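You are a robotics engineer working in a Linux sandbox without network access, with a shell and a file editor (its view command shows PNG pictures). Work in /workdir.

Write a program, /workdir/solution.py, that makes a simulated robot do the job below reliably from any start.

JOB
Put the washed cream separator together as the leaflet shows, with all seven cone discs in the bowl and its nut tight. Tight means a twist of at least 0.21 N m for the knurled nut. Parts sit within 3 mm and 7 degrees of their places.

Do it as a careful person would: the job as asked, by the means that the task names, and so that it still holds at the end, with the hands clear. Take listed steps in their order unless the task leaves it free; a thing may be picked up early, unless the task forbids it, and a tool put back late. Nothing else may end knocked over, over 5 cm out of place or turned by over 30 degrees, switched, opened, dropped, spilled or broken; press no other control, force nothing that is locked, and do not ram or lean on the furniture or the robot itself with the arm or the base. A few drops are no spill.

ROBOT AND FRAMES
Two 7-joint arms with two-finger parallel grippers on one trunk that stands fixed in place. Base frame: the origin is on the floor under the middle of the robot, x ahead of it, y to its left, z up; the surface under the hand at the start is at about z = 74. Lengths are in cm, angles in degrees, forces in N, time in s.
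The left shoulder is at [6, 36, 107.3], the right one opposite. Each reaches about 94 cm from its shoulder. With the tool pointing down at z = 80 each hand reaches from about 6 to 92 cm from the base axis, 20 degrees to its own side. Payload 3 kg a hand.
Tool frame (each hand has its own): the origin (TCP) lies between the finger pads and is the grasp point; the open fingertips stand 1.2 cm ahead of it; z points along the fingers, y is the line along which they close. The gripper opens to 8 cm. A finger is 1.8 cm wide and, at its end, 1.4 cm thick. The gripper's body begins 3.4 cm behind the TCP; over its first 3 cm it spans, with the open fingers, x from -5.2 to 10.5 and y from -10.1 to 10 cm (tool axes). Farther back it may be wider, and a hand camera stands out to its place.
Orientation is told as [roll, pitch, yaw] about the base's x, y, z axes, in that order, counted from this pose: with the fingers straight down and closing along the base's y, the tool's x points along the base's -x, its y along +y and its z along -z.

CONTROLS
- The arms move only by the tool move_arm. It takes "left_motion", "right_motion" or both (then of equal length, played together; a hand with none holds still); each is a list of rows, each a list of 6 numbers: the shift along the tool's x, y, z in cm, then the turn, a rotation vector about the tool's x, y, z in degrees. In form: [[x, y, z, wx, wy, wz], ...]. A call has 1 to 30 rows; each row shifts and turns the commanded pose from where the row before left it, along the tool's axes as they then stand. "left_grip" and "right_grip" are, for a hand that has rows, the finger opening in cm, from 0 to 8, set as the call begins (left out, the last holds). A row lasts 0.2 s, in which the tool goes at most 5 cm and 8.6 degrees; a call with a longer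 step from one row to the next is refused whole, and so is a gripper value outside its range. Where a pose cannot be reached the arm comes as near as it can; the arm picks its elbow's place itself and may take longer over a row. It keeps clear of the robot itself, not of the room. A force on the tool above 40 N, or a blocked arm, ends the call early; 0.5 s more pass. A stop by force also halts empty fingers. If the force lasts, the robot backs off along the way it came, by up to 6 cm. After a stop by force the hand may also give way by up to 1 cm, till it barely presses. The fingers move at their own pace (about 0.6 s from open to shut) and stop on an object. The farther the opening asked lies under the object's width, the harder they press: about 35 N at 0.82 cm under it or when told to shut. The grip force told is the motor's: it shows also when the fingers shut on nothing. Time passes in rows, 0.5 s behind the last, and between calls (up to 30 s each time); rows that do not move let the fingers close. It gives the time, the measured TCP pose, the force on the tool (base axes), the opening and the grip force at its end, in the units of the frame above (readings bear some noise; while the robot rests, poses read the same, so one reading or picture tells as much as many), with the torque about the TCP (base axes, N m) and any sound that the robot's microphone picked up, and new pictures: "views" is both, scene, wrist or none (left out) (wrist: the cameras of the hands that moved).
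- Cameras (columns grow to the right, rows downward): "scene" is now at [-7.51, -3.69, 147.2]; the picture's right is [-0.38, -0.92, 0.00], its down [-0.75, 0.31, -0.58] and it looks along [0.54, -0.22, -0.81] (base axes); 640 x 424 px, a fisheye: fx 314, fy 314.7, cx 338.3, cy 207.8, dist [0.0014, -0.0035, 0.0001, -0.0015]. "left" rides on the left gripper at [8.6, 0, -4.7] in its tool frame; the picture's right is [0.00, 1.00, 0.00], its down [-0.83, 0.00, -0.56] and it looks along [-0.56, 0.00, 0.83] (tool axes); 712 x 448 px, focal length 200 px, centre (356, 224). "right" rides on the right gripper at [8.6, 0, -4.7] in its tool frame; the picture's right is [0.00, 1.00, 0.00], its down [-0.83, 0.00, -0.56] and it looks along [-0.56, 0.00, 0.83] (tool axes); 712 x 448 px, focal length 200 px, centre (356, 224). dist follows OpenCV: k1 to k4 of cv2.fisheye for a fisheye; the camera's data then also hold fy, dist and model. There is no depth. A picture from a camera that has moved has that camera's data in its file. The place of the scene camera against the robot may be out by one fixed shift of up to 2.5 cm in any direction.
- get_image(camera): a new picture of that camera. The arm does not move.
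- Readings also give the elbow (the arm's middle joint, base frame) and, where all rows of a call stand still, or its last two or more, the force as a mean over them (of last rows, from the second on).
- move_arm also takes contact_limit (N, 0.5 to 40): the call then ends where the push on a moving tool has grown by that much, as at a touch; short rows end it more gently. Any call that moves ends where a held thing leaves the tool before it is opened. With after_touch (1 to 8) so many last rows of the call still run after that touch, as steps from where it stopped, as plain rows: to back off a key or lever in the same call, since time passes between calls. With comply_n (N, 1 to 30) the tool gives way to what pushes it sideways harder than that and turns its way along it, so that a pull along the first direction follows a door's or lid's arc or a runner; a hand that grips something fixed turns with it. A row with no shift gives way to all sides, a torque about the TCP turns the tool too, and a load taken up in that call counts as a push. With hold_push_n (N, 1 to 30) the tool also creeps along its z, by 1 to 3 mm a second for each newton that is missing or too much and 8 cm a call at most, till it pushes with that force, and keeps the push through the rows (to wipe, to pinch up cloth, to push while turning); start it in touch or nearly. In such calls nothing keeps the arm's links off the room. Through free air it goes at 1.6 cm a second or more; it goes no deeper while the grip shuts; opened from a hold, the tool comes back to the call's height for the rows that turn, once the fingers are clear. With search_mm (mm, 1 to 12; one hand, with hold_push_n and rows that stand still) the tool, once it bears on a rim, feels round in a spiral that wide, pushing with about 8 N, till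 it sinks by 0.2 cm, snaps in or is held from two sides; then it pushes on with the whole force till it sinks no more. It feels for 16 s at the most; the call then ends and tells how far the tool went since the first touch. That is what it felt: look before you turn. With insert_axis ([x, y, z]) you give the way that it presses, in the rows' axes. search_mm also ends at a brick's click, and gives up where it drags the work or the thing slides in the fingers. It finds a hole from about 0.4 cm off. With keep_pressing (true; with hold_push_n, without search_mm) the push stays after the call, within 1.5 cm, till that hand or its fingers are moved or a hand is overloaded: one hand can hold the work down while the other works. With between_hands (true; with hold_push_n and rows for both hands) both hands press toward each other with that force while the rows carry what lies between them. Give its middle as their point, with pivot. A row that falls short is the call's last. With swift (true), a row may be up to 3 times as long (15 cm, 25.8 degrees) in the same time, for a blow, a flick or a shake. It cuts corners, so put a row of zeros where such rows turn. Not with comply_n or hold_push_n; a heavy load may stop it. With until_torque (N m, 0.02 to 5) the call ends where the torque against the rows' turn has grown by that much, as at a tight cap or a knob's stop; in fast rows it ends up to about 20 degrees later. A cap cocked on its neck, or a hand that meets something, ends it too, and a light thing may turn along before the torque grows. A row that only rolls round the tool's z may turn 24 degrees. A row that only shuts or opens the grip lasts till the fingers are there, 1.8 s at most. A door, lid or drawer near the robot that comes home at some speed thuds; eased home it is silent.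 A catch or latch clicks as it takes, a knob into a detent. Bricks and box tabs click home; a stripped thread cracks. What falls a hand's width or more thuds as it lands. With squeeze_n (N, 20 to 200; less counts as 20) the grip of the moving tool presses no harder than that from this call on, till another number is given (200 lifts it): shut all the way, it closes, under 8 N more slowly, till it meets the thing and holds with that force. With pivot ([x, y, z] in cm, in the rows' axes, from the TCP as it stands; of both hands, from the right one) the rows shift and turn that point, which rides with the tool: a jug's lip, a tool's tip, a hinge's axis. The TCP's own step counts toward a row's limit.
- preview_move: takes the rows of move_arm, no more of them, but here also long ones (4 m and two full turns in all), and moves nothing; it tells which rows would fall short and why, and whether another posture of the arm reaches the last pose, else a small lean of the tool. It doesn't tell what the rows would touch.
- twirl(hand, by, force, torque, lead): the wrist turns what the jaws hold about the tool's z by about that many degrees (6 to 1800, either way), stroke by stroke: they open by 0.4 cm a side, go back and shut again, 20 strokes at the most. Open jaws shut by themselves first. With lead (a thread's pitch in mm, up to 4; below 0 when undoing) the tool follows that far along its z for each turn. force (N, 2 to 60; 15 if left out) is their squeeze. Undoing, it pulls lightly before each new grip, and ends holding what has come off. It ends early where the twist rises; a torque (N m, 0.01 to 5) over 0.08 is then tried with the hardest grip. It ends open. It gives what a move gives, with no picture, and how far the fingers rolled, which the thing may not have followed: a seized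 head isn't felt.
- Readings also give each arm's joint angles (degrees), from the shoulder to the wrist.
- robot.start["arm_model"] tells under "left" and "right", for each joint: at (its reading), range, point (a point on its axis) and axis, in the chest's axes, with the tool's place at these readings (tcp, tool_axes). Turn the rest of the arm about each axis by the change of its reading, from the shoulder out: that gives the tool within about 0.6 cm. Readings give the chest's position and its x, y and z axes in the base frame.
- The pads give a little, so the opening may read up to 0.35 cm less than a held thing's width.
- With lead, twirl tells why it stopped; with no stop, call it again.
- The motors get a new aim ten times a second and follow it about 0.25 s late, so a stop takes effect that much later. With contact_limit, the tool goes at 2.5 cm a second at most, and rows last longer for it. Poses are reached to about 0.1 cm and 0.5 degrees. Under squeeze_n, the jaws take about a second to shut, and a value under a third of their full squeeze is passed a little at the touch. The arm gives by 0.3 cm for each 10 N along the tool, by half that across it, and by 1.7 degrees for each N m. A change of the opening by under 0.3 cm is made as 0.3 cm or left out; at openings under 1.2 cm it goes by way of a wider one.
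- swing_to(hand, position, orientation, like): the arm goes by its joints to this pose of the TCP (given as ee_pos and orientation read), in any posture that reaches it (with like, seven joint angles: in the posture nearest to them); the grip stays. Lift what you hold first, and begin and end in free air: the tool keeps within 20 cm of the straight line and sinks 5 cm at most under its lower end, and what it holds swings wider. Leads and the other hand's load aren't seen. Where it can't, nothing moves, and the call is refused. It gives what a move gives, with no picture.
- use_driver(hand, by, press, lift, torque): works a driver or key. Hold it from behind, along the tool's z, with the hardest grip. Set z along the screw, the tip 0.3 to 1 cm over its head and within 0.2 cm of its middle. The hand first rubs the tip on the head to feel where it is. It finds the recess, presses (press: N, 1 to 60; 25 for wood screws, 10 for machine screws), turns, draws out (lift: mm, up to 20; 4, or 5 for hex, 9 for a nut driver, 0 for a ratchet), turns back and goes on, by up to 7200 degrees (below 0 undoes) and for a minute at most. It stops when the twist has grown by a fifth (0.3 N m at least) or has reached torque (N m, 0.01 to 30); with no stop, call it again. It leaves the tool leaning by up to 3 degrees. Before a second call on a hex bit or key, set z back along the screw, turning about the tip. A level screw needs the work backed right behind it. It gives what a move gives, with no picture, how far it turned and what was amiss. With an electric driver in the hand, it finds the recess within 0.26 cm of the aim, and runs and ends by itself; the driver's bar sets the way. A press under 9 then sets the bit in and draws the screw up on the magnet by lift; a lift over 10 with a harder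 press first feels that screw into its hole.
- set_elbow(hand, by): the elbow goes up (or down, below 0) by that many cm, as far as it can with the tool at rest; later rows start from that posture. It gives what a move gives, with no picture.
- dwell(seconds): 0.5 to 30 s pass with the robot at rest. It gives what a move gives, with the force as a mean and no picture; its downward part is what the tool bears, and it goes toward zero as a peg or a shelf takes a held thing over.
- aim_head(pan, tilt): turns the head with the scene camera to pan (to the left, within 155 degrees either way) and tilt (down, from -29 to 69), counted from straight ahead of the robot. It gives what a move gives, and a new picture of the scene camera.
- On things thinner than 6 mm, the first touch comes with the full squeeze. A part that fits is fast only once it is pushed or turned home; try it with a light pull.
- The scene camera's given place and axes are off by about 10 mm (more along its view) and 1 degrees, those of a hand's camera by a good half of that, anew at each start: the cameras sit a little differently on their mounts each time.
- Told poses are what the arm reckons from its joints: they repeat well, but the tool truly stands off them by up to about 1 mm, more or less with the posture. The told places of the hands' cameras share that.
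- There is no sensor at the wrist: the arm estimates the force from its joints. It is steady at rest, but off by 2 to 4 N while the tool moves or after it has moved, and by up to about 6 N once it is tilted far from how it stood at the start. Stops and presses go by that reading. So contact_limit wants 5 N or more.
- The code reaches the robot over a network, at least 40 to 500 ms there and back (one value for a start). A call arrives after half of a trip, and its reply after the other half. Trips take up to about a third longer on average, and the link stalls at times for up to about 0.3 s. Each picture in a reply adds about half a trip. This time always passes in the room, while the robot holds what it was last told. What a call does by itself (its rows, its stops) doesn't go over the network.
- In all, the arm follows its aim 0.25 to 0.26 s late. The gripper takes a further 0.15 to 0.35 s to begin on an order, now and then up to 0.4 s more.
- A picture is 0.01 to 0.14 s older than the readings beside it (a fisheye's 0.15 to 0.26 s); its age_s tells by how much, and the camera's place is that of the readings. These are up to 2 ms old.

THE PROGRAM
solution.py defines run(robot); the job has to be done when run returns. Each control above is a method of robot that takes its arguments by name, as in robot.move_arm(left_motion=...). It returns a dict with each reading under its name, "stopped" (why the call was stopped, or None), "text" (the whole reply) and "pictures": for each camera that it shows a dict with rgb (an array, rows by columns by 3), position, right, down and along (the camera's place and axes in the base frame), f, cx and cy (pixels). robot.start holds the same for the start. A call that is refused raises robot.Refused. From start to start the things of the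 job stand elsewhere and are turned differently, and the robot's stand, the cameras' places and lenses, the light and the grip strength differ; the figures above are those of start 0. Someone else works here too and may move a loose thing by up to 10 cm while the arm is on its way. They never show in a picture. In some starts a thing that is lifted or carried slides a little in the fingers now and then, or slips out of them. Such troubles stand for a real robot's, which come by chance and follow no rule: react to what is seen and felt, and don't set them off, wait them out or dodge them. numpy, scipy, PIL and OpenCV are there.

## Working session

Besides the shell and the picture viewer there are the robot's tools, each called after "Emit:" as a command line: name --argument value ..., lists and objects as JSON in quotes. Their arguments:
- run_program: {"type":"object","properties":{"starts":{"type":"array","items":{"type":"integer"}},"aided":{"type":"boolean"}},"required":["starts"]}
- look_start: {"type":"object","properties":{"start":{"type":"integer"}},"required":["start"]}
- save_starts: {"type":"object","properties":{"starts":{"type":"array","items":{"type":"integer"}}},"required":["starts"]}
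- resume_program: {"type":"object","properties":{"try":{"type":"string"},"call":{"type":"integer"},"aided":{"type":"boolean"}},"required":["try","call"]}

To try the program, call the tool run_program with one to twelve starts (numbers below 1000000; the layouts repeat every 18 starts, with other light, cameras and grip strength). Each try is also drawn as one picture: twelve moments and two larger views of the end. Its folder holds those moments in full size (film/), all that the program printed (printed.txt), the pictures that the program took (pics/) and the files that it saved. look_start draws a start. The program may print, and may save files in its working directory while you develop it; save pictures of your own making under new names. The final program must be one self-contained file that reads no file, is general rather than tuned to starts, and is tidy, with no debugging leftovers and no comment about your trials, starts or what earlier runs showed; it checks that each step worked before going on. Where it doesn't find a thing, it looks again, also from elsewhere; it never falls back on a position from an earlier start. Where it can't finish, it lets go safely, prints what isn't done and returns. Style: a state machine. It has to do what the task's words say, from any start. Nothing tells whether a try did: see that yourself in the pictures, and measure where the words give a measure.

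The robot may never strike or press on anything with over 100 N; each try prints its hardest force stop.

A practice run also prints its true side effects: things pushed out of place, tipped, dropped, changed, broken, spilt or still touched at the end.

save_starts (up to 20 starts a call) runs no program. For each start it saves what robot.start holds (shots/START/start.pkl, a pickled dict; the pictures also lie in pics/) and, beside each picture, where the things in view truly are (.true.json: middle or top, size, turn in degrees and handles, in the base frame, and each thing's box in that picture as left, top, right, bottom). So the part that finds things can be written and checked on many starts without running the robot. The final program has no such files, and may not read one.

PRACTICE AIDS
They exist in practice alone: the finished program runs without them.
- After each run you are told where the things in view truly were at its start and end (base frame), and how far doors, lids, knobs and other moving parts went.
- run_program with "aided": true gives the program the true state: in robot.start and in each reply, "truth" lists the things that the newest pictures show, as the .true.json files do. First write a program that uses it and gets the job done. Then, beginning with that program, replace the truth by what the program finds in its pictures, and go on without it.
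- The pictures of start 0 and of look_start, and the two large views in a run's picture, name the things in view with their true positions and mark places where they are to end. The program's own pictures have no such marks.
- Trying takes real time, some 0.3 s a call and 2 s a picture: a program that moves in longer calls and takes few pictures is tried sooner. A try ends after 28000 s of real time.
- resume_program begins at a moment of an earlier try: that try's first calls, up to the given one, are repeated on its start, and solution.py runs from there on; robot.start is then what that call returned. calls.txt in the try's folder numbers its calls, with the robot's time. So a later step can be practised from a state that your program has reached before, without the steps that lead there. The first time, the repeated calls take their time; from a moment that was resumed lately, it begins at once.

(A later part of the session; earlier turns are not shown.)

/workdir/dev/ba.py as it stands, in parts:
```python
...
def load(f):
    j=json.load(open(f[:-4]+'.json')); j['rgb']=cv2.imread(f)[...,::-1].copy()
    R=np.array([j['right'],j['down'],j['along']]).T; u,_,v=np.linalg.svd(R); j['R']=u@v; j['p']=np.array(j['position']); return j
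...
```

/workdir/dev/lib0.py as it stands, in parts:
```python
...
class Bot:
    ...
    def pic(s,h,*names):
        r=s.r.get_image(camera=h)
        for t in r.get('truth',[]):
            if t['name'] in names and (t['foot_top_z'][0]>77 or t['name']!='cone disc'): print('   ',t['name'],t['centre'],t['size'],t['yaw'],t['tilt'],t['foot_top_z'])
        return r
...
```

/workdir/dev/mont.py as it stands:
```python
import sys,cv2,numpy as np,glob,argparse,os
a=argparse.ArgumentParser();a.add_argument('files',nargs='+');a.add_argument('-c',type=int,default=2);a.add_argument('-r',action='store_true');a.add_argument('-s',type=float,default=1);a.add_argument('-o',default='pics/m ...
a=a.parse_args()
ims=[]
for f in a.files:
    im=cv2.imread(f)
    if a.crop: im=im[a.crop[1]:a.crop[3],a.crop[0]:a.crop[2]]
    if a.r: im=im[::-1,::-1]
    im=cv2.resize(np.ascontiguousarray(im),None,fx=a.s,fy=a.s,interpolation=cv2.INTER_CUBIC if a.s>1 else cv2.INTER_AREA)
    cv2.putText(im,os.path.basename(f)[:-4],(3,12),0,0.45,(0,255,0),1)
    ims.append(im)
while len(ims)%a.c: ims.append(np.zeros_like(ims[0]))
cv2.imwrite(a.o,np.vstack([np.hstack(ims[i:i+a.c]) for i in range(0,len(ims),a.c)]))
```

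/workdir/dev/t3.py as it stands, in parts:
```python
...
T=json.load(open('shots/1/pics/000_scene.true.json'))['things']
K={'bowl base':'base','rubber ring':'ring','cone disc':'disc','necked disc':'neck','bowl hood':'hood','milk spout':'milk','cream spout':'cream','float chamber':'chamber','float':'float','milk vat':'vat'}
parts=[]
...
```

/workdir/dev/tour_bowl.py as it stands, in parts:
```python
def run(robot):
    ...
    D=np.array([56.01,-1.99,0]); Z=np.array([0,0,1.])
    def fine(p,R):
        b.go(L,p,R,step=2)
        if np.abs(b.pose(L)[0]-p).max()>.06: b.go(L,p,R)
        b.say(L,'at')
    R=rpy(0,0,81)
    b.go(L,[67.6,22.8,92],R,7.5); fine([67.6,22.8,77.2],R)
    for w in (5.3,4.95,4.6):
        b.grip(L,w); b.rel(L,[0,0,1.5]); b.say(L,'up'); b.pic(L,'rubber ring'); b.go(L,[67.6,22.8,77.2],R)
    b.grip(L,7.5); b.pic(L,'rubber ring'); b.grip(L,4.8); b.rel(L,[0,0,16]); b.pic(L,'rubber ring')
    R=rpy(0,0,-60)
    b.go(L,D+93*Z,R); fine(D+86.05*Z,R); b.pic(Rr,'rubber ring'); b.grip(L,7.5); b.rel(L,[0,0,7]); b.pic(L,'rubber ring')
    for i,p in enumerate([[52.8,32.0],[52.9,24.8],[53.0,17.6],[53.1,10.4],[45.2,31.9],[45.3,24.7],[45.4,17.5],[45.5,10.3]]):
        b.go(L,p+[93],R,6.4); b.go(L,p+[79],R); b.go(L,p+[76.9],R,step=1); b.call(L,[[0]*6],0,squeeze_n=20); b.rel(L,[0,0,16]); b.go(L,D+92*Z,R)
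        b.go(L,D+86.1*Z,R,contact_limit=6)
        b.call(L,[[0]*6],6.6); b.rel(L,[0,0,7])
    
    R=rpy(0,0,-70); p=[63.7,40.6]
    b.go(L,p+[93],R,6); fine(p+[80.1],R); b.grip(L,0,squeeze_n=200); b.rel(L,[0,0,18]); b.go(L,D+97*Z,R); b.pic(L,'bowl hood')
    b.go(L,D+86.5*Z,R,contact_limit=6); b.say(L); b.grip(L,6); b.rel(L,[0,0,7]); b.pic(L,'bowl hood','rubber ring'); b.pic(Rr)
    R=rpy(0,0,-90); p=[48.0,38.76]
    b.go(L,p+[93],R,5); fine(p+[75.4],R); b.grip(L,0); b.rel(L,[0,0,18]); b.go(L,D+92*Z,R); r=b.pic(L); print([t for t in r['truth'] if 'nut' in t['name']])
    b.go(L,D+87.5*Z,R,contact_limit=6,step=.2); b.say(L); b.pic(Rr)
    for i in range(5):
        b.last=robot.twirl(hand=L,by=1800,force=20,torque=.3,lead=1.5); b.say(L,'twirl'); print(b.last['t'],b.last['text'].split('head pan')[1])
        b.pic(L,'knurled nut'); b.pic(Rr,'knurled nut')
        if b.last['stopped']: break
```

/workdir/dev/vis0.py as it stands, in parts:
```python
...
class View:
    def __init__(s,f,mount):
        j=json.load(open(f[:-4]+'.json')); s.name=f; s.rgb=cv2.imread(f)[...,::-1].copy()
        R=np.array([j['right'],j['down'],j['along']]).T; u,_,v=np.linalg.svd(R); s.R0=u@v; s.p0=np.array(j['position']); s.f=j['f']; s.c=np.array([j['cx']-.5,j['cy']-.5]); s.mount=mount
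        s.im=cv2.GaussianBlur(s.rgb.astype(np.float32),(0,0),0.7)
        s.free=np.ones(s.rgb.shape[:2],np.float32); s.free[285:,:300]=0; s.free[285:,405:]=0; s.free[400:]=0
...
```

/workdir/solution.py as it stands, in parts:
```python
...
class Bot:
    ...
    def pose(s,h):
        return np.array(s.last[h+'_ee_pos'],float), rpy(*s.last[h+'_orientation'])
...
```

```bash
mkdir -p /workdir/src && cd /workdir && cat > src/a_geometry.py <<'E'
"""Put the cream separator together with two arms and their hand cameras.

The parts are bodies of revolution.  They are found by matching their outlines with the
edges and colours in the hand cameras' pictures, and the same fit calibrates the cameras.
A state machine takes each part through looking, gripping, measuring it in the fingers,
seating it by touch and checking it by sight.  Lengths are in cm, angles in degrees.
"""
import itertools

import cv2
import numpy as np
from scipy.spatial.transform import Rotation

# ---------------------------------------------------------------------------- geometry

TABLE = 74.0
UP = np.array([0.0, 0.0, 1.0])
FINGERS_DOWN = np.diag([-1.0, 1.0, -1.0])
HANDS = ("left", "right")
SIDE = {"left": 1.0, "right": -1.0}
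OTHER = {"left": "right", "right": "left"}


def turn(vector):
    """Rotation matrix of a rotation vector."""
    return Rotation.from_rotvec(np.array(vector, float), degrees=True).as_matrix()


def turn_vector(matrix):
    """Rotation vector of a rotation matrix."""
    return Rotation.from_matrix(matrix).as_rotvec(degrees=True)


def spin(yaw):
    """Rotation matrix (or matrices) about z."""
    return turn(np.multiply.outer(yaw, UP))


def heading(yaw):
    """Level unit vector (or vectors) of a yaw angle."""
    angle = np.radians(yaw)
    return np.stack([np.cos(angle), np.sin(angle), 0 * angle], -1)


def bearing(vector):
    """Yaw angle of a vector (or vectors)."""
    return np.degrees(np.arctan2(vector[..., 1], vector[..., 0]))


def wrap(angle, period=360.0):
    return (angle + period / 2) % period - period / 2


def length(vector):
    return np.linalg.norm(vector, axis=-1)


def unit(vector):
    return vector / np.maximum(length(vector), 1e-9)[..., None]


def lean(axis):
    """Rotation vector of the shortest turn from straight up to a unit axis."""
    across = np.cross(UP, axis) + [1e-8, 0, 0]
    return unit(across) * np.degrees(np.arctan2(length(across), axis[..., 2]))[..., None]


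def lattice(*axes):
    """All combinations of the values along each axis, one to a row."""
    return np.stack(np.meshgrid(*axes, indexing="ij"), -1).reshape(-1, len(axes)).astype(float)


def span(half, step):
    """Evenly spaced values on both sides of zero."""
    count = int(round(half / step))
    return np.arange(-count, count + 1) * step


class Pose:
    """A rigid motion; a @ b chains two of them, and pose(points) moves points."""

    def __init__(self, p=(0, 0, 0), R=np.eye(3)):
        self.p = np.array(p, float)
        self.R = np.array(R, float)

    def __matmul__(self, other):
        return Pose(self(other.p), self.R @ other.R)

    def __call__(self, points):
        return np.asarray(points) @ self.R.T + self.p

    def local(self, points):
        return (np.asarray(points) - self.p) @ self.R

    def inverse(self):
        return Pose(-self.p @ self.R, self.R.T)

    def shifted(self, shift):
        return Pose(self.p + shift, self.R)

    def at_height(self, z):
        return Pose([self.p[0], self.p[1], z], self.R)

    @property
    def tilt(self):
        return float(length(lean(self.R[:, 2])))

    @property
    def yaw(self):
        return float(bearing(turn(-lean(self.R[:, 2])) @ self.R[:, 0]))


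E
cat > src/b_shapes.py <<'E'
# ---------------------------------------------------------------------------- the parts

RIM = True


class Shape:
    """A body of revolution, given by its closed (r, z) outline, with extra straight edges.

    Corners marked RIM show as circles in a picture.  The origin is the middle of the foot.
    """

    GAP = 0.3

    def __init__(self, colour, outline, lines=()):
        self.colour = colour
        self.outline = np.array([corner[:2] for corner in outline], float)
        self.radius, self.height = self.outline.max(0)
        self.sides = list(zip(self.outline, np.roll(self.outline, -1, 0)))
        edges = [self.circle(*corner[:2], self.GAP) for corner in outline if len(corner) > 2]
        edges += [self.line(np.array(a, float), np.array(b, float), self.GAP) for a, b in lines]
        self.edges = np.vstack(edges)
        self.skin = np.vstack([self.circle(*(a + b) / 2, self.radius / 4)[:, :3]
                               for a, b in self.sides if a[0] + b[0] > 0 and length(b - a) > 0.45])

    @staticmethod
    def circle(r, z, gap):
        yaws = np.linspace(0, 360, int(np.clip(2 * np.pi * r / gap, 16, 90)), endpoint=False)
        return np.hstack([r * heading(yaws) + z * UP, heading(yaws + 90)])

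    @staticmethod
    def line(a, b, gap):
        count = max(1, int(length(b - a) / gap))
        share = (np.arange(count)[:, None] + 0.5) / count
        return np.hstack([a + share * (b - a), np.tile(unit(b - a), (count, 1))])

    def hides(self, points, eye):
        """Which of the points this body hides from the eye (all in its own frame)."""
        ray = unit(eye - points)
        start = self.outline
        dr, dz = (np.roll(start, -1, 0) - start).T
        dz = np.where(abs(dz) < 1e-3, 1e-3, dz)
        r0 = start[:, 0] + dr / dz * (points[:, 2:] - start[:, 1])
        growth = dr / dz * ray[:, 2:]
        a = (ray[:, :2] ** 2).sum(1, keepdims=True) - growth ** 2
        a = np.where(abs(a) < 1e-12, 1e-12, a)
        b = (points[:, :2] * ray[:, :2]).sum(1, keepdims=True) - r0 * growth
        c = (points[:, :2] ** 2).sum(1, keepdims=True) - r0 ** 2
        square = b * b - a * c
        root = np.sqrt(np.maximum(square, 0))
        hidden = np.zeros(len(points), bool)
        for distance in ((-b - root) / a, (-b + root) / a):
            share = (points[:, 2:] + distance * ray[:, 2:] - start[:, 1]) / dz
            hidden |= ((square > 0) & (distance > 0.12) & (share >= 0) & (share <= 1)).any(1)
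        return hidden

    def visible_edges(self, eye):
        """Points and tangents of the rims, edges and silhouettes that the eye sees."""
        edges = [self.edges]
        distance, yaw = max(length(eye[:2]), 1e-6), bearing(eye)
        for (r0, z0), (r1, z1) in self.sides:
            if z1 - z0 < 0.35 or r0 + r1 == 0:
                continue
            cosine = (r0 + (r1 - r0) / (z1 - z0) * (eye[2] - z0)) / distance
            if abs(cosine) < 0.9:
                for way in heading(yaw + np.degrees(np.arccos(cosine)) * np.array([-1, 1])):
                    edges.append(self.line((r0 + 0.003) * way + z0 * UP,
                                           (r1 + 0.003) * way + z1 * UP,
                                           self.GAP * length(eye) / distance))
        edges = np.vstack(edges)
        edges = edges[~self.hides(edges[:, :3], eye)]
        return edges[:, :3], edges[:, 3:]


def rectangle(x, y, z):
    corners = [(x, y, z), (-x, y, z), (-x, -y, z), (x, -y, z)]
    return [(corners[i - 1], corners[i]) for i in range(4)]


def channel(top):
    return [((5.2, y, top), (10.3, y, top)) for y in (-0.9, -0.65, 0.65, 0.9)]


SKIRT = [(5.1, 0.8), (5.1, 0), (5.39, 0, RIM), (5.39, 0.98, RIM), (5, 0.98)]
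SHAPES = {
    "drive": Shape("pale", [(0, 0.6), (5.71, 0.6), (4.79, 4.38), (4.88, 4.9), (5, 4.9),
                            (5, 6.5, RIM), (4.49, 6.6, RIM), (4.49, 5.65, RIM), (0.92, 5.7),
                            (0.91, 6, RIM), (0, 6)], rectangle(6.2, 6.6, 0.6)),
    "base": Shape("pale", [(0, 0), (1.2, 0), (1.2, 0.7), (3.25, 0.71, RIM), (3.28, 1.38, RIM),
                           (2.43, 1.38), (2.43, 1.68, RIM), (1.18, 3.34, RIM), (0.8, 3.34),
                           (0.8, 8.9), (0.6, 9.2, RIM), (0, 9.2)]),
    "ring": Shape("orange", [(3, 0), (3, 0.5, RIM), (2.5, 0.5, RIM), (2.5, 0)]),
    "disc": Shape("pale", [(2.5, 0), (2.7, 0.22, RIM), (1.23, 1.72, RIM), (0.86, 1.7, RIM)]),
    "neck": Shape("yellow", [(2.5, 0), (2.7, 0.2, RIM), (1.24, 1.71, RIM), (1.24, 2.61, RIM),
                             (0.86, 2.6, RIM), (0.86, 1.7)]),
    "hood": Shape("pale", [(3.19, 0, RIM), (3.19, 3.41, RIM), (1.69, 4.91, RIM),
                           (1.69, 6.11, RIM), (0.87, 6.11, RIM), (0.87, 5.6), (2.9, 3.3),
                           (2.9, 0, RIM)]),
    "nut": Shape("yellow", [(1.36, 0, RIM), (1.36, 1.2, RIM), (0.83, 1.2, RIM), (0.83, 0)]),
    "milk": Shape("blue", SKIRT + [(5, 5.6, RIM), (4.69, 5.69, RIM), (4.69, 1), (3.8, 1),
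                                   (3.75, 3.24), (3.66, 3.24, RIM), (3.66, 0.8)], channel(2.8)),
    "cream": Shape("yellow", SKIRT + [(4.97, 4.39, RIM), (4.69, 4.41, RIM), (4.69, 1), (3.7, 1),
                                      (2.6, 3.16), (2.42, 3.16, RIM), (3.6, 0.8)], channel(2.8)),
    "chamber": Shape("pale", SKIRT + [(4.98, 3.33, RIM), (4.69, 3.43, RIM), (4.69, 1.01, RIM),
                                      (0.57, 1.05, RIM), (0.57, 0.7)]),
    "float": Shape("red", [(0, 0), (2.44, 0.14, RIM), (2.5, 1.41, RIM), (0, 1.6)]),
    "vat": Shape("pale", [(5.1, 0.8), (5.1, 0), (5.42, 0, RIM), (5.22, 0.91, RIM),
                          (6.92, 3.55, RIM), (6.9, 6.19, RIM), (6.61, 6.21, RIM), (6.6, 3.7),
                          (4.89, 1.06, RIM), (1, 1.1), (1, 2.26, RIM), (0.6, 2.27, RIM),
                          (0.6, 0.7)]),
    "stopper": Shape("black", [(0, 0), (0.4, 0), (0.55, 1.4), (0.84, 1.4), (0.84, 1.7, RIM),
                               (0.4, 1.7), (0.4, 5.8), (0.87, 5.8, RIM), (0.87, 7.5, RIM),
                               (0, 7.6)]),
}


E
ls runs/012_start1/pics | grep png | tr '\n' ' '; ls runs/010_start1/pics | grep png | tr '\n' ' '; echo; ls runs/011_start1/pics | grep png | tr '\n' ' '; sed -n '/^def run/,$p' runs/012_start1/solution.py
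```

```text
228_right.png 236_right.png 238_left.png 243_right.png 247_right.png 254_right.png 257_left.png 260_right.png 264_right.png 270_right.png 272_left.png 276_right.png 281_right.png 288_left.png 290_right.png 293_left.png 297_left.png 031_left.png 039_left.png 045_left.png 047_left.png 050_right.png 052_right.png 055_right.png 057_left.png 
199_right.png 201_left.png 205_right.png 209_right.png 216_right.png 218_left.png 222_right.png 226_right.png 233_right.png 235_left.png 239_right.png 244_right.png 251_right.png 253_left.png 257_right.png 262_right.png 269_right.png 271_left.png 274_right.png 278_right.png 287_left.png 289_right.png 292_left.png 296_left.png def run(robot):
    b=Bot(robot); L='left'; H='right'
    b.last=robot.dwell(seconds=.5)
    D=np.array([56.01,-1.99,0]); Z=np.array([0,0,1.])
    def fine(p,R,h=H):
        b.go(h,p,R,step=2)
        if np.abs(b.pose(h)[0]-p).max()>.06: b.go(h,p,R)
    u=lambda a:np.array([np.cos(np.radians(a)),np.sin(np.radians(a)),0])
    def place(name,c,a,r,z,w,a2,foot,w2):
        R=rpy(0,0,a+90); p=np.array(c)+r*u(a)+z*Z
        b.go(H,[p[0],p[1],b.pose(H)[0][2]],R,w); b.go(H,p+5*Z,R); fine(p,R); b.grip(H,0); b.go(H,[p[0],p[1],max(91,foot+3)+z],R); b.pic(H,name)
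        R=rpy(0,0,a2+90); p=D+r*u(a2)+z*Z
        b.go(H,p+max(91,foot+3)*Z,R); b.pic(L,name); b.go(H,p+(foot+2)*Z,R,contact_limit=6); fine(p+(foot+1.5)*Z,R); b.pic(H,name)
        b.go(H,p+(foot-1)*Z,R,contact_limit=6,step=.15); b.say(H); b.call(H,[[0]*6],w2); b.go(H,p+max(93,foot+6)*Z,R); b.pic(H,name)
    place('float chamber',[57.7,-37.7,74],-90,4.85,2.9,2,-60,88.7,1.3)
    place('float',[69.7,-2.1,74],80,0,1.9,7,-60,89.7,5.35)
    place('milk vat',[74,-42.3,74],-90,6.75,5.4,2.5,-60,91.5,2)
    b.go(H,[45,-25,104],rpy(0,-30,50))
    R=rpy(0,0,-30); b.go(L,[60,30,104],R,4); b.go(L,[68.65,29.5,90],R); fine([68.65,29.5,82.2],R,L); b.grip(L,0); b.rel(L,[0,0,26]); b.pic(L,'vat stopper'); b.go(L,D+108*Z,R); b.pic(H,'vat stopper'); fine(D+103*Z,R,L); b.pic(L); b.go(L,D+97*Z,R,contact_limit=6,step=.2); b.grip(L,3); b.rel(L,[0,0,6]); b.pic(L,'vat stopper')
```

```bash
cd /workdir && python3 dev/mont.py runs/012_start1/pics/{288_left,290_right,297_left}.png runs/011_start1/pics/251_right.png runs/010_start1/pics/{031_left,050_right}.png -c 2 -r
```

```text
(no output)
```

View /workdir/pics/m.png

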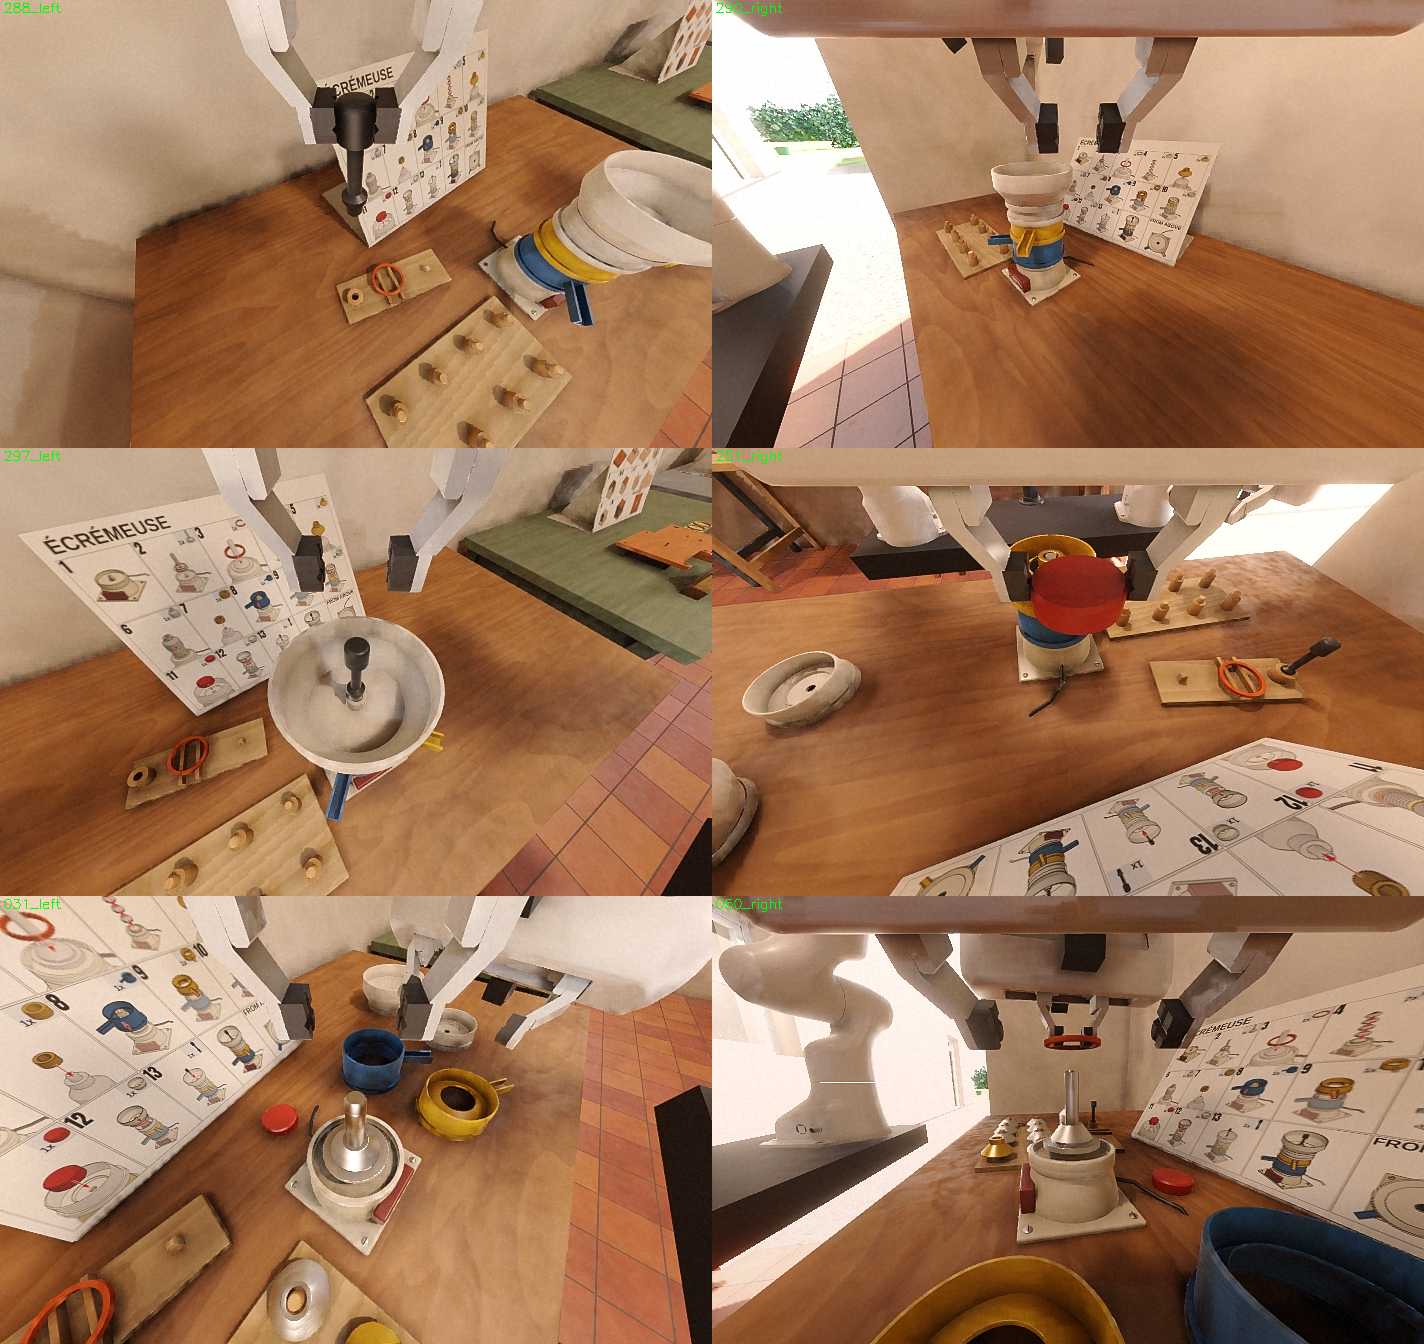

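```bash
cd /workdir && cat > src/c_vision.py <<'E'
# ---------------------------------------------------------------------------- pictures

LENS = Pose([8.57, 0, -4.76], turn([0, -34.2, 0]) @ spin(90))
FINGER_BLOCKS = [
    np.vstack([lattice([-1, 1], [-0.05, 1.45], [1.25]), lattice([-1, 1], [-0.05, 1.9], [-0.9])]),
    np.vstack([lattice([-1, 1], [0.6, 1.9], [-0.7]), lattice([-1.2, 1.2], [1.6, 3.3], [-2.6]),
               lattice([-1.2, 1.2], [1.2, 3.6], [-4.5])])]
PALM_BLOCK = lattice([-2, 2.2], [-11, 11], [-4.2, -7])


def sample(image, pixels):
    """The image's values between its pixels; zero outside it."""
    flat = pixels.reshape(-1, 2)
    padded = np.zeros(((len(flat) // 512 + 1) * 512, 2), np.float32)
    padded[:len(flat)] = flat
    values = cv2.remap(image, padded.reshape(-1, 512, 2), None, cv2.INTER_LINEAR)
    return values.reshape(len(padded), -1)[:len(flat)].reshape(pixels.shape[:-1] + image.shape[2:])


class Offset:
    """A small unknown shift and turn, with the spread expected of each of its six numbers."""

    def __init__(self, spread):
        self.spread = np.array(spread, float)
        self.value = np.zeros(6)

    @property
    def pose(self):
        return Pose(self.value[:3], turn(self.value[3:]))


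class Thing:
    """A shape at a guessed pose, which pictures correct by an offset within a frame."""

    def __init__(self, kind, pose, spread=(1, 1, 0.02, 0.1, 0.1, 5), frame=None):
        self.kind, self.shape = kind, SHAPES[kind]
        self.guess, self.frame = pose, frame or Pose(pose.p)
        self.offset = Offset(spread)
        self.pose = pose
        self.score = 0.0

    def update(self):
        self.pose = self.frame @ self.offset.pose @ self.frame.inverse() @ self.guess

    @property
    def middle(self):
        return self.pose(self.shape.height / 2 * UP)

    def hides(self, points, eye):
        ray, gap = unit(eye - points), self.middle - points
        size = np.hypot(self.shape.radius, self.shape.height / 2)
        hidden = length(np.cross(gap, ray)) < size
        if hidden.any():
            hidden[hidden] = self.shape.hides(self.pose.local(points[hidden]), self.pose.local(eye))
        return hidden


class View:
    """One picture of a hand camera."""

    def __init__(self, picture, mount, opening):
        axes = np.array([picture["right"], picture["down"], picture["along"]], float).T
        left, _, right = np.linalg.svd(axes)
        self.told = Pose(picture["position"], left @ right)
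        self.focal = picture["f"]
        self.centre = np.array([picture["cx"], picture["cy"]]) - 0.5
        self.mount, self.opening = mount, opening
        self.drift = Offset([0.03] * 3 + [0.05] * 3)
        self.rgb = cv2.GaussianBlur(np.asarray(picture["rgb"], np.float32), (0, 0), 0.7)
        self.gx = cv2.Scharr(self.rgb, cv2.CV_32F, 1, 0) / 32
        self.gy = cv2.Scharr(self.rgb, cv2.CV_32F, 0, 1) / 32
        xx, yy, xy = ((a * b).sum(2) for a, b in
                      ((self.gx, self.gx), (self.gy, self.gy), (self.gx, self.gy)))
        strength = np.sqrt(xx + yy) + 1e-3
        weight = 1 / (strength ** 2 + 7.0 ** 2)
        self.grain = cv2.GaussianBlur(np.dstack([(xx - yy) * weight, 2 * xy * weight]), (0, 0), 0.8)
        self.tints = {}
        self.update()
        self.mask_hand()

    def update(self):
        self.pose = self.told @ self.drift.pose @ self.mount.pose

    def pixel(self, local):
        return self.focal * local[..., :2] / np.maximum(local[..., 2:], 0.5) + self.centre

    def project(self, points):
        return self.pixel(self.pose.local(points))

    def mask_hand(self):
        """Mark the pixels that the camera's own hand leaves free."""
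        lens = LENS @ self.mount.pose
        blocks = [(block + [0, self.opening / 2, 0]) * [1, side, 1]
                  for block in FINGER_BLOCKS for side in (-1, 1)] + [PALM_BLOCK]
        free = np.zeros(self.rgb.shape[:2], np.uint8)
        free[1:-1, 1:-1] = 1
        for block in blocks:
            corners = self.pixel(lens.local(block)).round().astype(np.int32)
            cv2.fillConvexPoly(free, cv2.convexHull(corners), 0)
        self.free = cv2.erode(free, np.ones((5, 5), np.uint8))

    def sees(self, points, others=()):
        seen = (self.pose.local(points)[:, 2] > 2) & (sample(self.free, self.project(points)) > 0)
        for other in others:
            seen &= ~other.hides(points, self.pose.p)
        return seen

    def edges(self, shape, pose):
        """A shape's visible edge points, with their normals in the picture."""
        points, tangents = shape.visible_edges(pose.local(self.pose.p))
        along = unit(self.project(pose(points + 0.01 * tangents)) - self.project(pose(points)))
        return pose(points), along[:, ::-1] * [-1, 1]

    def edge_gaps(self, points, normals, reach):
        """Distance in pixels from each point to an edge along its normal, and trust in it."""
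        steps = span(reach + 0.5, 0.5)
        pixels = self.project(points)[:, None] + steps[:, None] * normals[:, None]
        gx, gy = sample(self.gx, pixels), sample(self.gy, pixels)
        nx, ny = normals[:, 0, None, None], normals[:, 1, None, None]
        across, along = length(gx * nx + gy * ny), length(gx * ny - gy * nx)
        inner = across[:, 1:-1]
        peaks = ((inner >= across[:, :-2]) & (inner > across[:, 2:])
                 & (inner > 2 * along[:, 1:-1]) & (inner > 3))
        best = (peaks * inner / (inner + 25) * np.exp(-0.5 * (steps[1:-1] / reach) ** 2)).argmax(1)
        rows = np.arange(len(best))
        before, peak, after = (across[rows, best + i] for i in range(3))
        gaps = steps[best + 1] + (before - after) / np.minimum(before - 2 * peak + after, -1e-6) / 4
        found = peaks[rows, best]
        return np.where(found, gaps, 0), found * peak / (peak + 12)


def motion_rows(frame, points, slopes):
    """How pixel gaps change with a shift and a turn (in degrees) of points within a frame."""
    slopes = slopes @ frame.R
    return np.hstack([slopes, np.radians(np.cross(frame.local(points), slopes))])


def adjust(views, things, reaches, scenery=(), offsets=None):
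    """Fit the offsets (those of the things, unless given) to the edges in the views."""
    offsets = offsets or [thing.offset for thing in things]
    slots = {id(offset): np.arange(6 * i, 6 * i + 6) for i, offset in enumerate(offsets)}
    for reach in reaches:
        normal = np.diag(np.concatenate([offset.spread for offset in offsets]) ** -2)
        pull = -normal @ np.concatenate([offset.value for offset in offsets])
        for view, thing in itertools.product(views, things):
            if length(thing.pose.p - view.pose.p) > 55:
                continue
            points, normals = view.edges(thing.shape, thing.pose)
            others = [other for other in (*things, *scenery)
                      if other is not thing and length(other.pose.p - thing.pose.p) < 25]
            seen = view.sees(points, others)
            points, normals = points[seen], normals[seen]
            gaps, trust = view.edge_gaps(points, normals, reach)
            trust /= 1 + (gaps / max(0.5, reach / 3)) ** 2
            local = view.pose.local(points)
            depthwise = -(normals * local[:, :2]).sum(1) / local[:, 2]
            slopes = view.focal / local[:, 2:] * np.c_[normals, depthwise] @ view.pose.R.T
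            moved = thing.frame.shifted(thing.frame.R @ thing.offset.value[:3])
            camera_rows = -motion_rows(view.pose, points, slopes)
            terms = [(slots[id(offset)], rows) for offset, rows in (
                (thing.offset, motion_rows(moved, points, slopes)),
                (view.mount, camera_rows), (view.drift, camera_rows)) if id(offset) in slots]
            if terms:
                slot, rows = (np.hstack(column) for column in zip(*terms))
                normal[np.ix_(slot, slot)] += rows.T @ (rows * trust[:, None])
                pull[slot] += rows.T @ (trust * gaps)
        for offset, step in zip(offsets, np.linalg.solve(normal, pull).reshape(-1, 6)):
            offset.value += step
        for item in (*views, *things):
            item.update()


E
cat > dev/use.py <<'E'
import glob,json,pickle,sys,time,os
exec(''.join(open(f).read() for f in sorted(glob.glob('/workdir/src/[a-z]_*.py'))))
np.set_printoptions(precision=2,suppress=True,linewidth=200)
def loadpic(f):
    j=json.load(open(f[:-4]+'.json')); j['rgb']=cv2.imread(f)[...,::-1].copy(); return j
def loadview(f,m,w=8):
    p=loadpic(f); v=View(p,m,w); v.raw=p['rgb']; v.name=f; return v
KN={'bowl base':'base','rubber ring':'ring','cone disc':'disc','necked disc':'neck','bowl hood':'hood','milk spout':'milk','cream spout':'cream','float chamber':'chamber','float':'float','milk vat':'vat','vat stopper':'stopper','knurled nut':'nut','bowl nut':'nut'}
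def truth(n):
    out=[]
    for t in json.load(open(f'/workdir/shots/{n%18}/pics/000_scene.true.json'))['things']:
        p=np.r_[t['centre'][:2],t['foot_top_z'][0]]
        if 'spout' in t['name']: p-=2.5*heading(t['yaw'])
        out.append(Thing(KN[t['name']],Pose(p,spin(t['yaw'])),(.1,.1,.02,.1,.1,1)))
    return out
def overlay(v,things,centre,rad,size=360,rot=True):
    u=v.project(np.array(centre)); h=rad*v.focal/v.pose.local(np.array(centre))[2]; s=size/(2*h)
    A=np.array([[-s,0,size/2+s*u[0]],[0,-s,size/2+s*u[1]]]); raw=getattr(v,'raw',None)
    raw=(v.rgb.clip(0,255).astype(np.uint8) if raw is None else raw)
    im=cv2.warpAffine(raw,A,(size,size),flags=cv2.INTER_CUBIC)
    for t in things:
        P,_=v.edges(t.shape,t.pose); P=P[v.sees(P,[o for o in things if o is not t])]
        for q in v.project(P)@A[:,:2].T+A[:,2]:
            if 0<=q[0]<size-1 and 0<=q[1]<size-1: im[int(q[1]):int(q[1])+2,int(q[0]):int(q[0])+2]=(0,255,0)
    return im
def full(v,things=(),s=1):
    raw=getattr(v,'raw',None); im=(v.rgb.clip(0,255).astype(np.uint8) if raw is None else raw).copy()
    im[cv2.morphologyEx(v.free,cv2.MORPH_GRADIENT,np.ones((2,2),np.uint8))>0]=(0,255,255)
    im=cv2.resize(im,None,fx=s,fy=s,interpolation=cv2.INTER_CUBIC if s>=1 else cv2.INTER_AREA)
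    for t in things:
        P,_=v.edges(t.shape,t.pose); P=P[v.sees(P,[o for o in things if o is not t])]
        for q in (v.project(P)+.5)*s: im[int(q[1]),int(q[0])]=(0,255,0)
    return im[::-1,::-1].copy()
def label(im,t):
    im=np.ascontiguousarray(im); cv2.putText(im,str(t),(3,13),0,.45,(0,0,0),3); cv2.putText(im,str(t),(3,13),0,.45,(255,255,255),1); return im
def sheet(ims,c,f='/workdir/pics/m.png'):
    ims=list(ims)
    while len(ims)%c: ims.append(0*ims[0])
    cv2.imwrite(f,np.vstack([np.hstack(ims[i:i+c]) for i in range(0,len(ims),c)])[...,::-1])
E
cat > /tmp/a.py <<'E'
exec(open('/workdir/dev/use.py').read())
ims=[]
for d in sorted(glob.glob('runs/013_*')):
  for h in HANDS:
    I=np.max([cv2.imread(f) for f in glob.glob(d+f'/pics/*{h}.png')],0)[...,::-1]
    ims.append(label(I[250:448,190:520][::-1,::-1],d[-2:]+h))
sheet(ims,4)
E
python3 /tmp/a.py
```

```text
(no output)
```

View /workdir/pics/m.png

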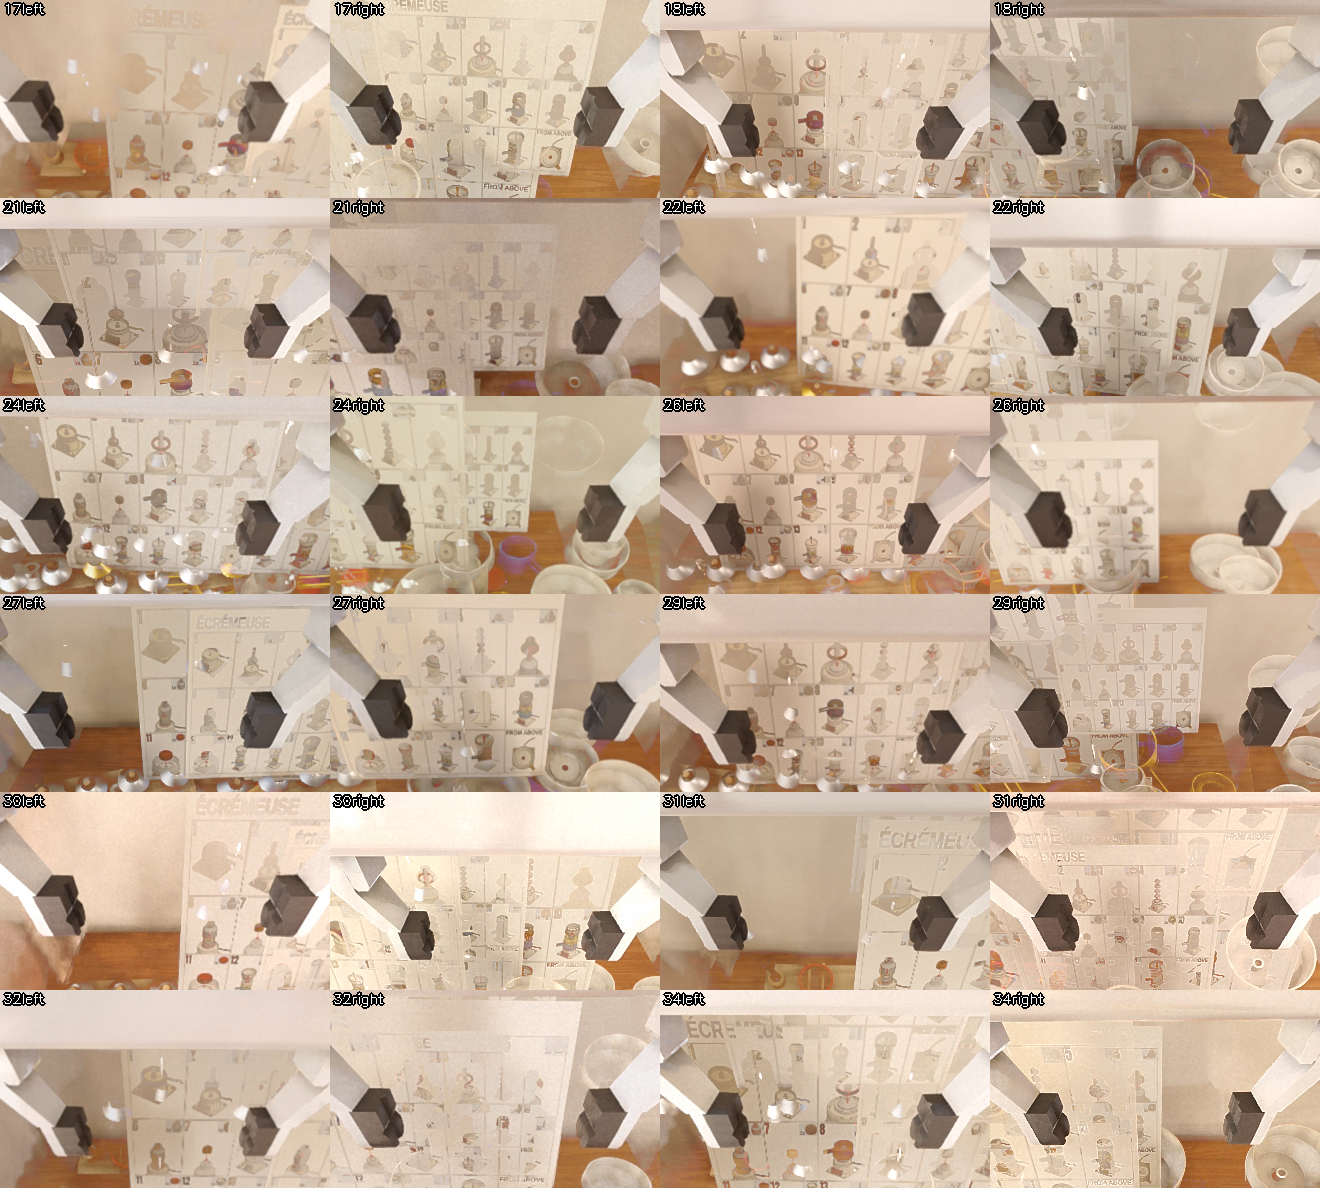

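```bash
cd /workdir && cat >> src/c_vision.py <<'E'
def calibrate_by_pads(views):
    """Set a camera's shift on its mount from the black pads, which stay put in its views."""
    view = views[0]
    brightest = np.max([other.rgb[..., 0] for other in views], 0)
    rows, wanted = [], []
    for side in (-1, 1):
        pad = LENS.local([0.2, side * (view.opening / 2 + 0.55), 0.05])
        u, v = view.pixel(pad).astype(int)
        patch = brightest[v - 70:v + 70, u - 85:u + 85]
        dark = (patch < (np.percentile(patch, 2) + np.median(patch)) / 2).astype(np.uint8)
        dark &= grey_share(views, np.s_[v - 70:v + 70, u - 85:u + 85]) > 0.6
        dark = cv2.morphologyEx(dark, cv2.MORPH_OPEN, np.ones((7, 7), np.uint8))
        count, _, stats, centres = cv2.connectedComponentsWithStats(dark)
        if count < 2:
            return
        centre = centres[1 + stats[1:, cv2.CC_STAT_AREA].argmax()] + [u - 85, v - 70]
        block = np.c_[np.eye(2), -(centre - view.centre) / view.focal]
        rows.append(block)
        wanted.append(block @ pad)
    view.mount.value[:3] = np.linalg.lstsq(np.vstack(rows), np.hstack(wanted), rcond=None)[0]
    for other in views:
        other.update()
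        other.mask_hand()


def grey_share(views, window):
    brightest = np.max([view.rgb[window] for view in views], 0)
    return brightest.min(2) / (brightest.max(2) + 1)


E
cat > dev/cal_truth.py <<'E'
exec(open('/workdir/dev/use.py').read())
out={}
for d in sorted(glob.glob('runs/013_*')):
  n=int(d.split('start')[1]); T=truth(n); V={}
  for h in HANDS:
    m=Offset([.8]*3+[.8]*3); V[h]=[loadview(f,m) for f in sorted(glob.glob(d+f'/pics/*{h}.png'))]
    calibrate_by_pads(V[h]); m0=m.value.copy(); t=time.time()
    adjust(V[h],T,(5,4,3,2,1.5,1.5),offsets=[m])
    print(n,h,m0[:3],m.value,m.value[:3]-m0[:3],round(time.time()-t,1)); out[n,h]=m.value.copy()
pickle.dump(out,open('dev/mounts.pkl','wb'))
E
python3 dev/cal_truth.py
```

```text
17 left [-0.71 -0.58  0.78] [-0.6  -0.16  0.84  0.37 -0.44  0.14] [0.11 0.42 0.06] 0.5
17 right [-0.34 -0.13  0.51] [-0.25 -0.04  0.73  0.25 -0.3  -0.12] [0.09 0.08 0.22] 0.4
18 left [ 0.68  0.03 -0.45] [ 0.81  0.04 -0.16 -0.32 -0.18 -0.53] [0.14 0.01 0.29] 0.4
18 right [-0.36 -0.   -0.07] [-0.52  0.03  0.22 -0.33  0.25  0.16] [-0.16  0.04  0.29] 0.4
21 left [-0.05 -0.08 -0.18] [ 0.05  0.21  0.05  0.07  0.28 -0.22] [0.09 0.3  0.23] 0.4
21 right [-0.36  0.21  0.44] [-0.55  0.25  0.69  0.07 -0.08 -0.25] [-0.19  0.04  0.25] 0.4
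22 left [-0.14 -0.29 -0.3 ] [-0.06 -0.13 -0.15  0.08  0.19  0.86] [0.08 0.16 0.15] 0.5
22 right [-0.23 -0.28 -1.38] [-0.27 -0.19 -1.02 -0.04 -0.05 -0.22] [-0.04  0.1   0.36] 0.4
24 left [-0.54 -0.01  0.05] [-0.56  0.18  0.14 -0.26 -0.53 -0.16] [-0.03  0.19  0.1 ] 0.4
24 right [-0.07 -0.34  0.21] [ 0.05 -0.16  0.42  0.27 -0.48  0.16] [0.12 0.18 0.21] 0.3
26 left [-0.23  0.06 -0.51] [-0.1   0.02 -0.42 -0.07 -0.24  0.24] [ 0.13 -0.04  0.09] 0.5
26 right [ 0.03 -0.13  0.09] [0.12 0.03 0.4  0.27 0.2  0.23] [0.09 0.16 0.31] 0.3
27 left [-0.29 -0.06 -0.04] [-0.32  0.17  0.33  0.08  0.24 -0.01] [-0.03  0.23  0.37] 0.4
27 right [ 0.12 -0.24  0.43] [ 0.24 -0.28  0.63 -0.38 -0.43 -0.24] [ 0.12 -0.04  0.2 ] 0.5
29 left [ 0.49  0.77 -0.03] [ 0.52  0.62 -0.02 -0.08  0.43 -0.23] [ 0.03 -0.15  0.01] 0.5
29 right [-0.05  0.14  0.5 ] [-0.09  0.16  0.77 -0.29 -0.16  0.42] [-0.04  0.02  0.27] 0.3
30 left [ 0.34 -0.41  0.77] [ 0.6  -0.11  0.79  0.28  0.24 -0.22] [0.27 0.3  0.02] 0.4
30 right [ 0.72  0.35 -1.12] [ 0.64  0.44 -0.86  0.31 -0.03  0.08] [-0.08  0.09  0.26] 0.5
31 left [ 0.18  0.16 -0.07] [ 0.37  0.36  0.11  0.03  0.09 -0.29] [0.18 0.2  0.18] 0.5
31 right [0.34 0.32 0.34] [0.23 0.43 0.42 0.36 0.48 0.3 ] [-0.11  0.11  0.08] 0.5
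32 left [-0.02  0.   -0.9 ] [ 0.15  0.27 -0.8   0.05 -0.15  0.04] [0.17 0.26 0.1 ] 0.5
32 right [-0.19  0.28  0.45] [-0.36  0.51  0.72  0.6   0.25 -0.08] [-0.17  0.22  0.26] 0.5
34 left [ 0.21 -0.14 -0.04] [ 0.21  0.19  0.09  0.15  0.14 -0.34] [0.   0.34 0.13] 0.5
34 right [-0.49 -0.02 -0.61] [-0.45 -0.11 -0.33 -0.14  0.33  0.19] [ 0.03 -0.1   0.28] 0.4
```

```bash
cd /workdir && sed -i 's/LENS.local(\[0.2, side \* (view.opening \/ 2 + 0.55), 0.05\])/LENS.local([0, side * (view.opening \/ 2 + 0.55), 0.14])/' src/c_vision.py && cat > /tmp/a.py <<'E'
exec(open('/workdir/dev/use.py').read())
M=pickle.load(open('dev/mounts.pkl','rb')); C={}
rng=np.random.default_rng(0)
for d in sorted(glob.glob('runs/013_*')):
  n=int(d.split('start')[1]); T=truth(n)
  for h in HANDS:
    m=Offset([.8]*6); m.value=M[n,h]; V=[loadview(f,m) for f in sorted(glob.glob(d+f'/pics/*{h}.png'))]
    G=lattice(np.arange(50,85,2),np.arange(-50,40,2),[74])
    tab=np.vstack([sample(v.rgb,v.project(G))[v.sees(G,T)] for v in V]); med=np.median(tab,0); print(n,h,med,end='; ')
    C.setdefault('table',[]).append(tab)
    for v in V:
        for t in T:
            if length(t.pose.p-v.pose.p)>48: continue
            P=t.pose(t.shape.skin); P=P[v.sees(P,T)]
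            C.setdefault(t.kind,[]).append(sample(v.rgb,v.project(P)))
print()
ims=[]
for k,c in C.items():
    c=np.vstack(c)+8; a=np.log(c[:,0]/c[:,1]); b=np.log(c[:,1]/c[:,2]); l=c.max(1)-8
    print(k,len(c),np.percentile(a,[5,25,50,75,95]),np.percentile(b,[5,25,50,75,95]),np.percentile(l,[5,50,95]))
    H=np.histogram2d(b,a,60,[[-1,2],[-1,2]])[0]; H=(255*np.sqrt(H/H.max())).astype(np.uint8); H=cv2.resize(H,(240,240),interpolation=0); H[::40]=60;H[:,::40]=60
    ims.append(label(np.dstack([H]*3),k))
sheet(ims,6)
E
python3 /tmp/a.py
```

```text
17 left [148.18  94.5   49.35]; 17 right [149.84  96.17  49.13]; 18 left [149.06  97.05  55.24]; 18 right [131.99  85.54  47.81]; 21 left [137.85  85.93  47.67]; 21 right [126.84  76.04  40.05]; 22 left [148.64  97.37  53.98]; 22 right [147.44  98.31  55.16]; 24 left [139.82  93.29  54.58]; 24 right [148.05 102.    55.7 ]; 26 left [151.45  96.52  50.92]; 26 right [171.24 116.88  63.98]; 27 left [124.97  79.27  44.65]; 27 right [128.82  79.22  42.41]; 29 left [139.23  87.27  47.95]; 29 right [143.17  89.2   48.66]; 30 left [150.16  92.52  49.83]; 30 right [157.63  97.97  51.05]; 31 left [150.59  96.8   52.88]; 31 right [163.6  101.39  53.87]; 32 left [139.75  89.05  49.44]; 32 right [146.75  95.02  52.45]; 34 left [151.93  95.9   51.54]; 34 right [149.84  90.24  45.11]; 
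table 64927 [0.11 0.32 0.42 0.49 0.57] [0.15 0.41 0.52 0.59 0.67] [ 80.81 145.05 198.24]
base 2307 [0.08 0.14 0.17 0.25 0.45] [0.07 0.16 0.2  0.26 0.5 ] [100.79 149.44 203.67]
ring 2219 [0.53 0.65 0.71 0.78 0.91] [0.56 0.67 0.72 0.78 0.91] [116.1  167.63 205.18]
disc 6746 [0.01 0.09 0.15 0.22 0.34] [0.01 0.07 0.16 0.28 0.41] [123.74 167.38 252.37]
neck 1837 [0.12 0.28 0.38 0.49 0.63] [0.37 0.95 1.23 1.4  1.71] [102.7  153.03 237.03]
float 1438 [0.56 0.82 0.95 1.13 1.35] [0.12 0.21 0.31 0.42 0.57] [ 82.48 171.31 221.99]
milk 2301 [-0.44 -0.31 -0.11  0.14  0.35] [-0.35 -0.26 -0.17 -0.03  0.17] [ 17.97  52.65 111.74]
cream 2954 [0.26 0.34 0.42 0.5  0.58] [0.72 1.09 1.35 1.56 1.79] [ 67.42 134.16 199.56]
hood 1791 [0.06 0.13 0.19 0.33 0.52] [0.04 0.14 0.21 0.33 0.58] [ 88.03 142.41 212.72]
chamber 1500 [0.08 0.1  0.12 0.16 0.25] [0.1  0.13 0.16 0.21 0.29] [112.71 167.23 214.03]
vat 1932 [0.08 0.11 0.13 0.17 0.26] [0.1  0.14 0.18 0.24 0.33] [ 86.55 171.75 222.88]
```

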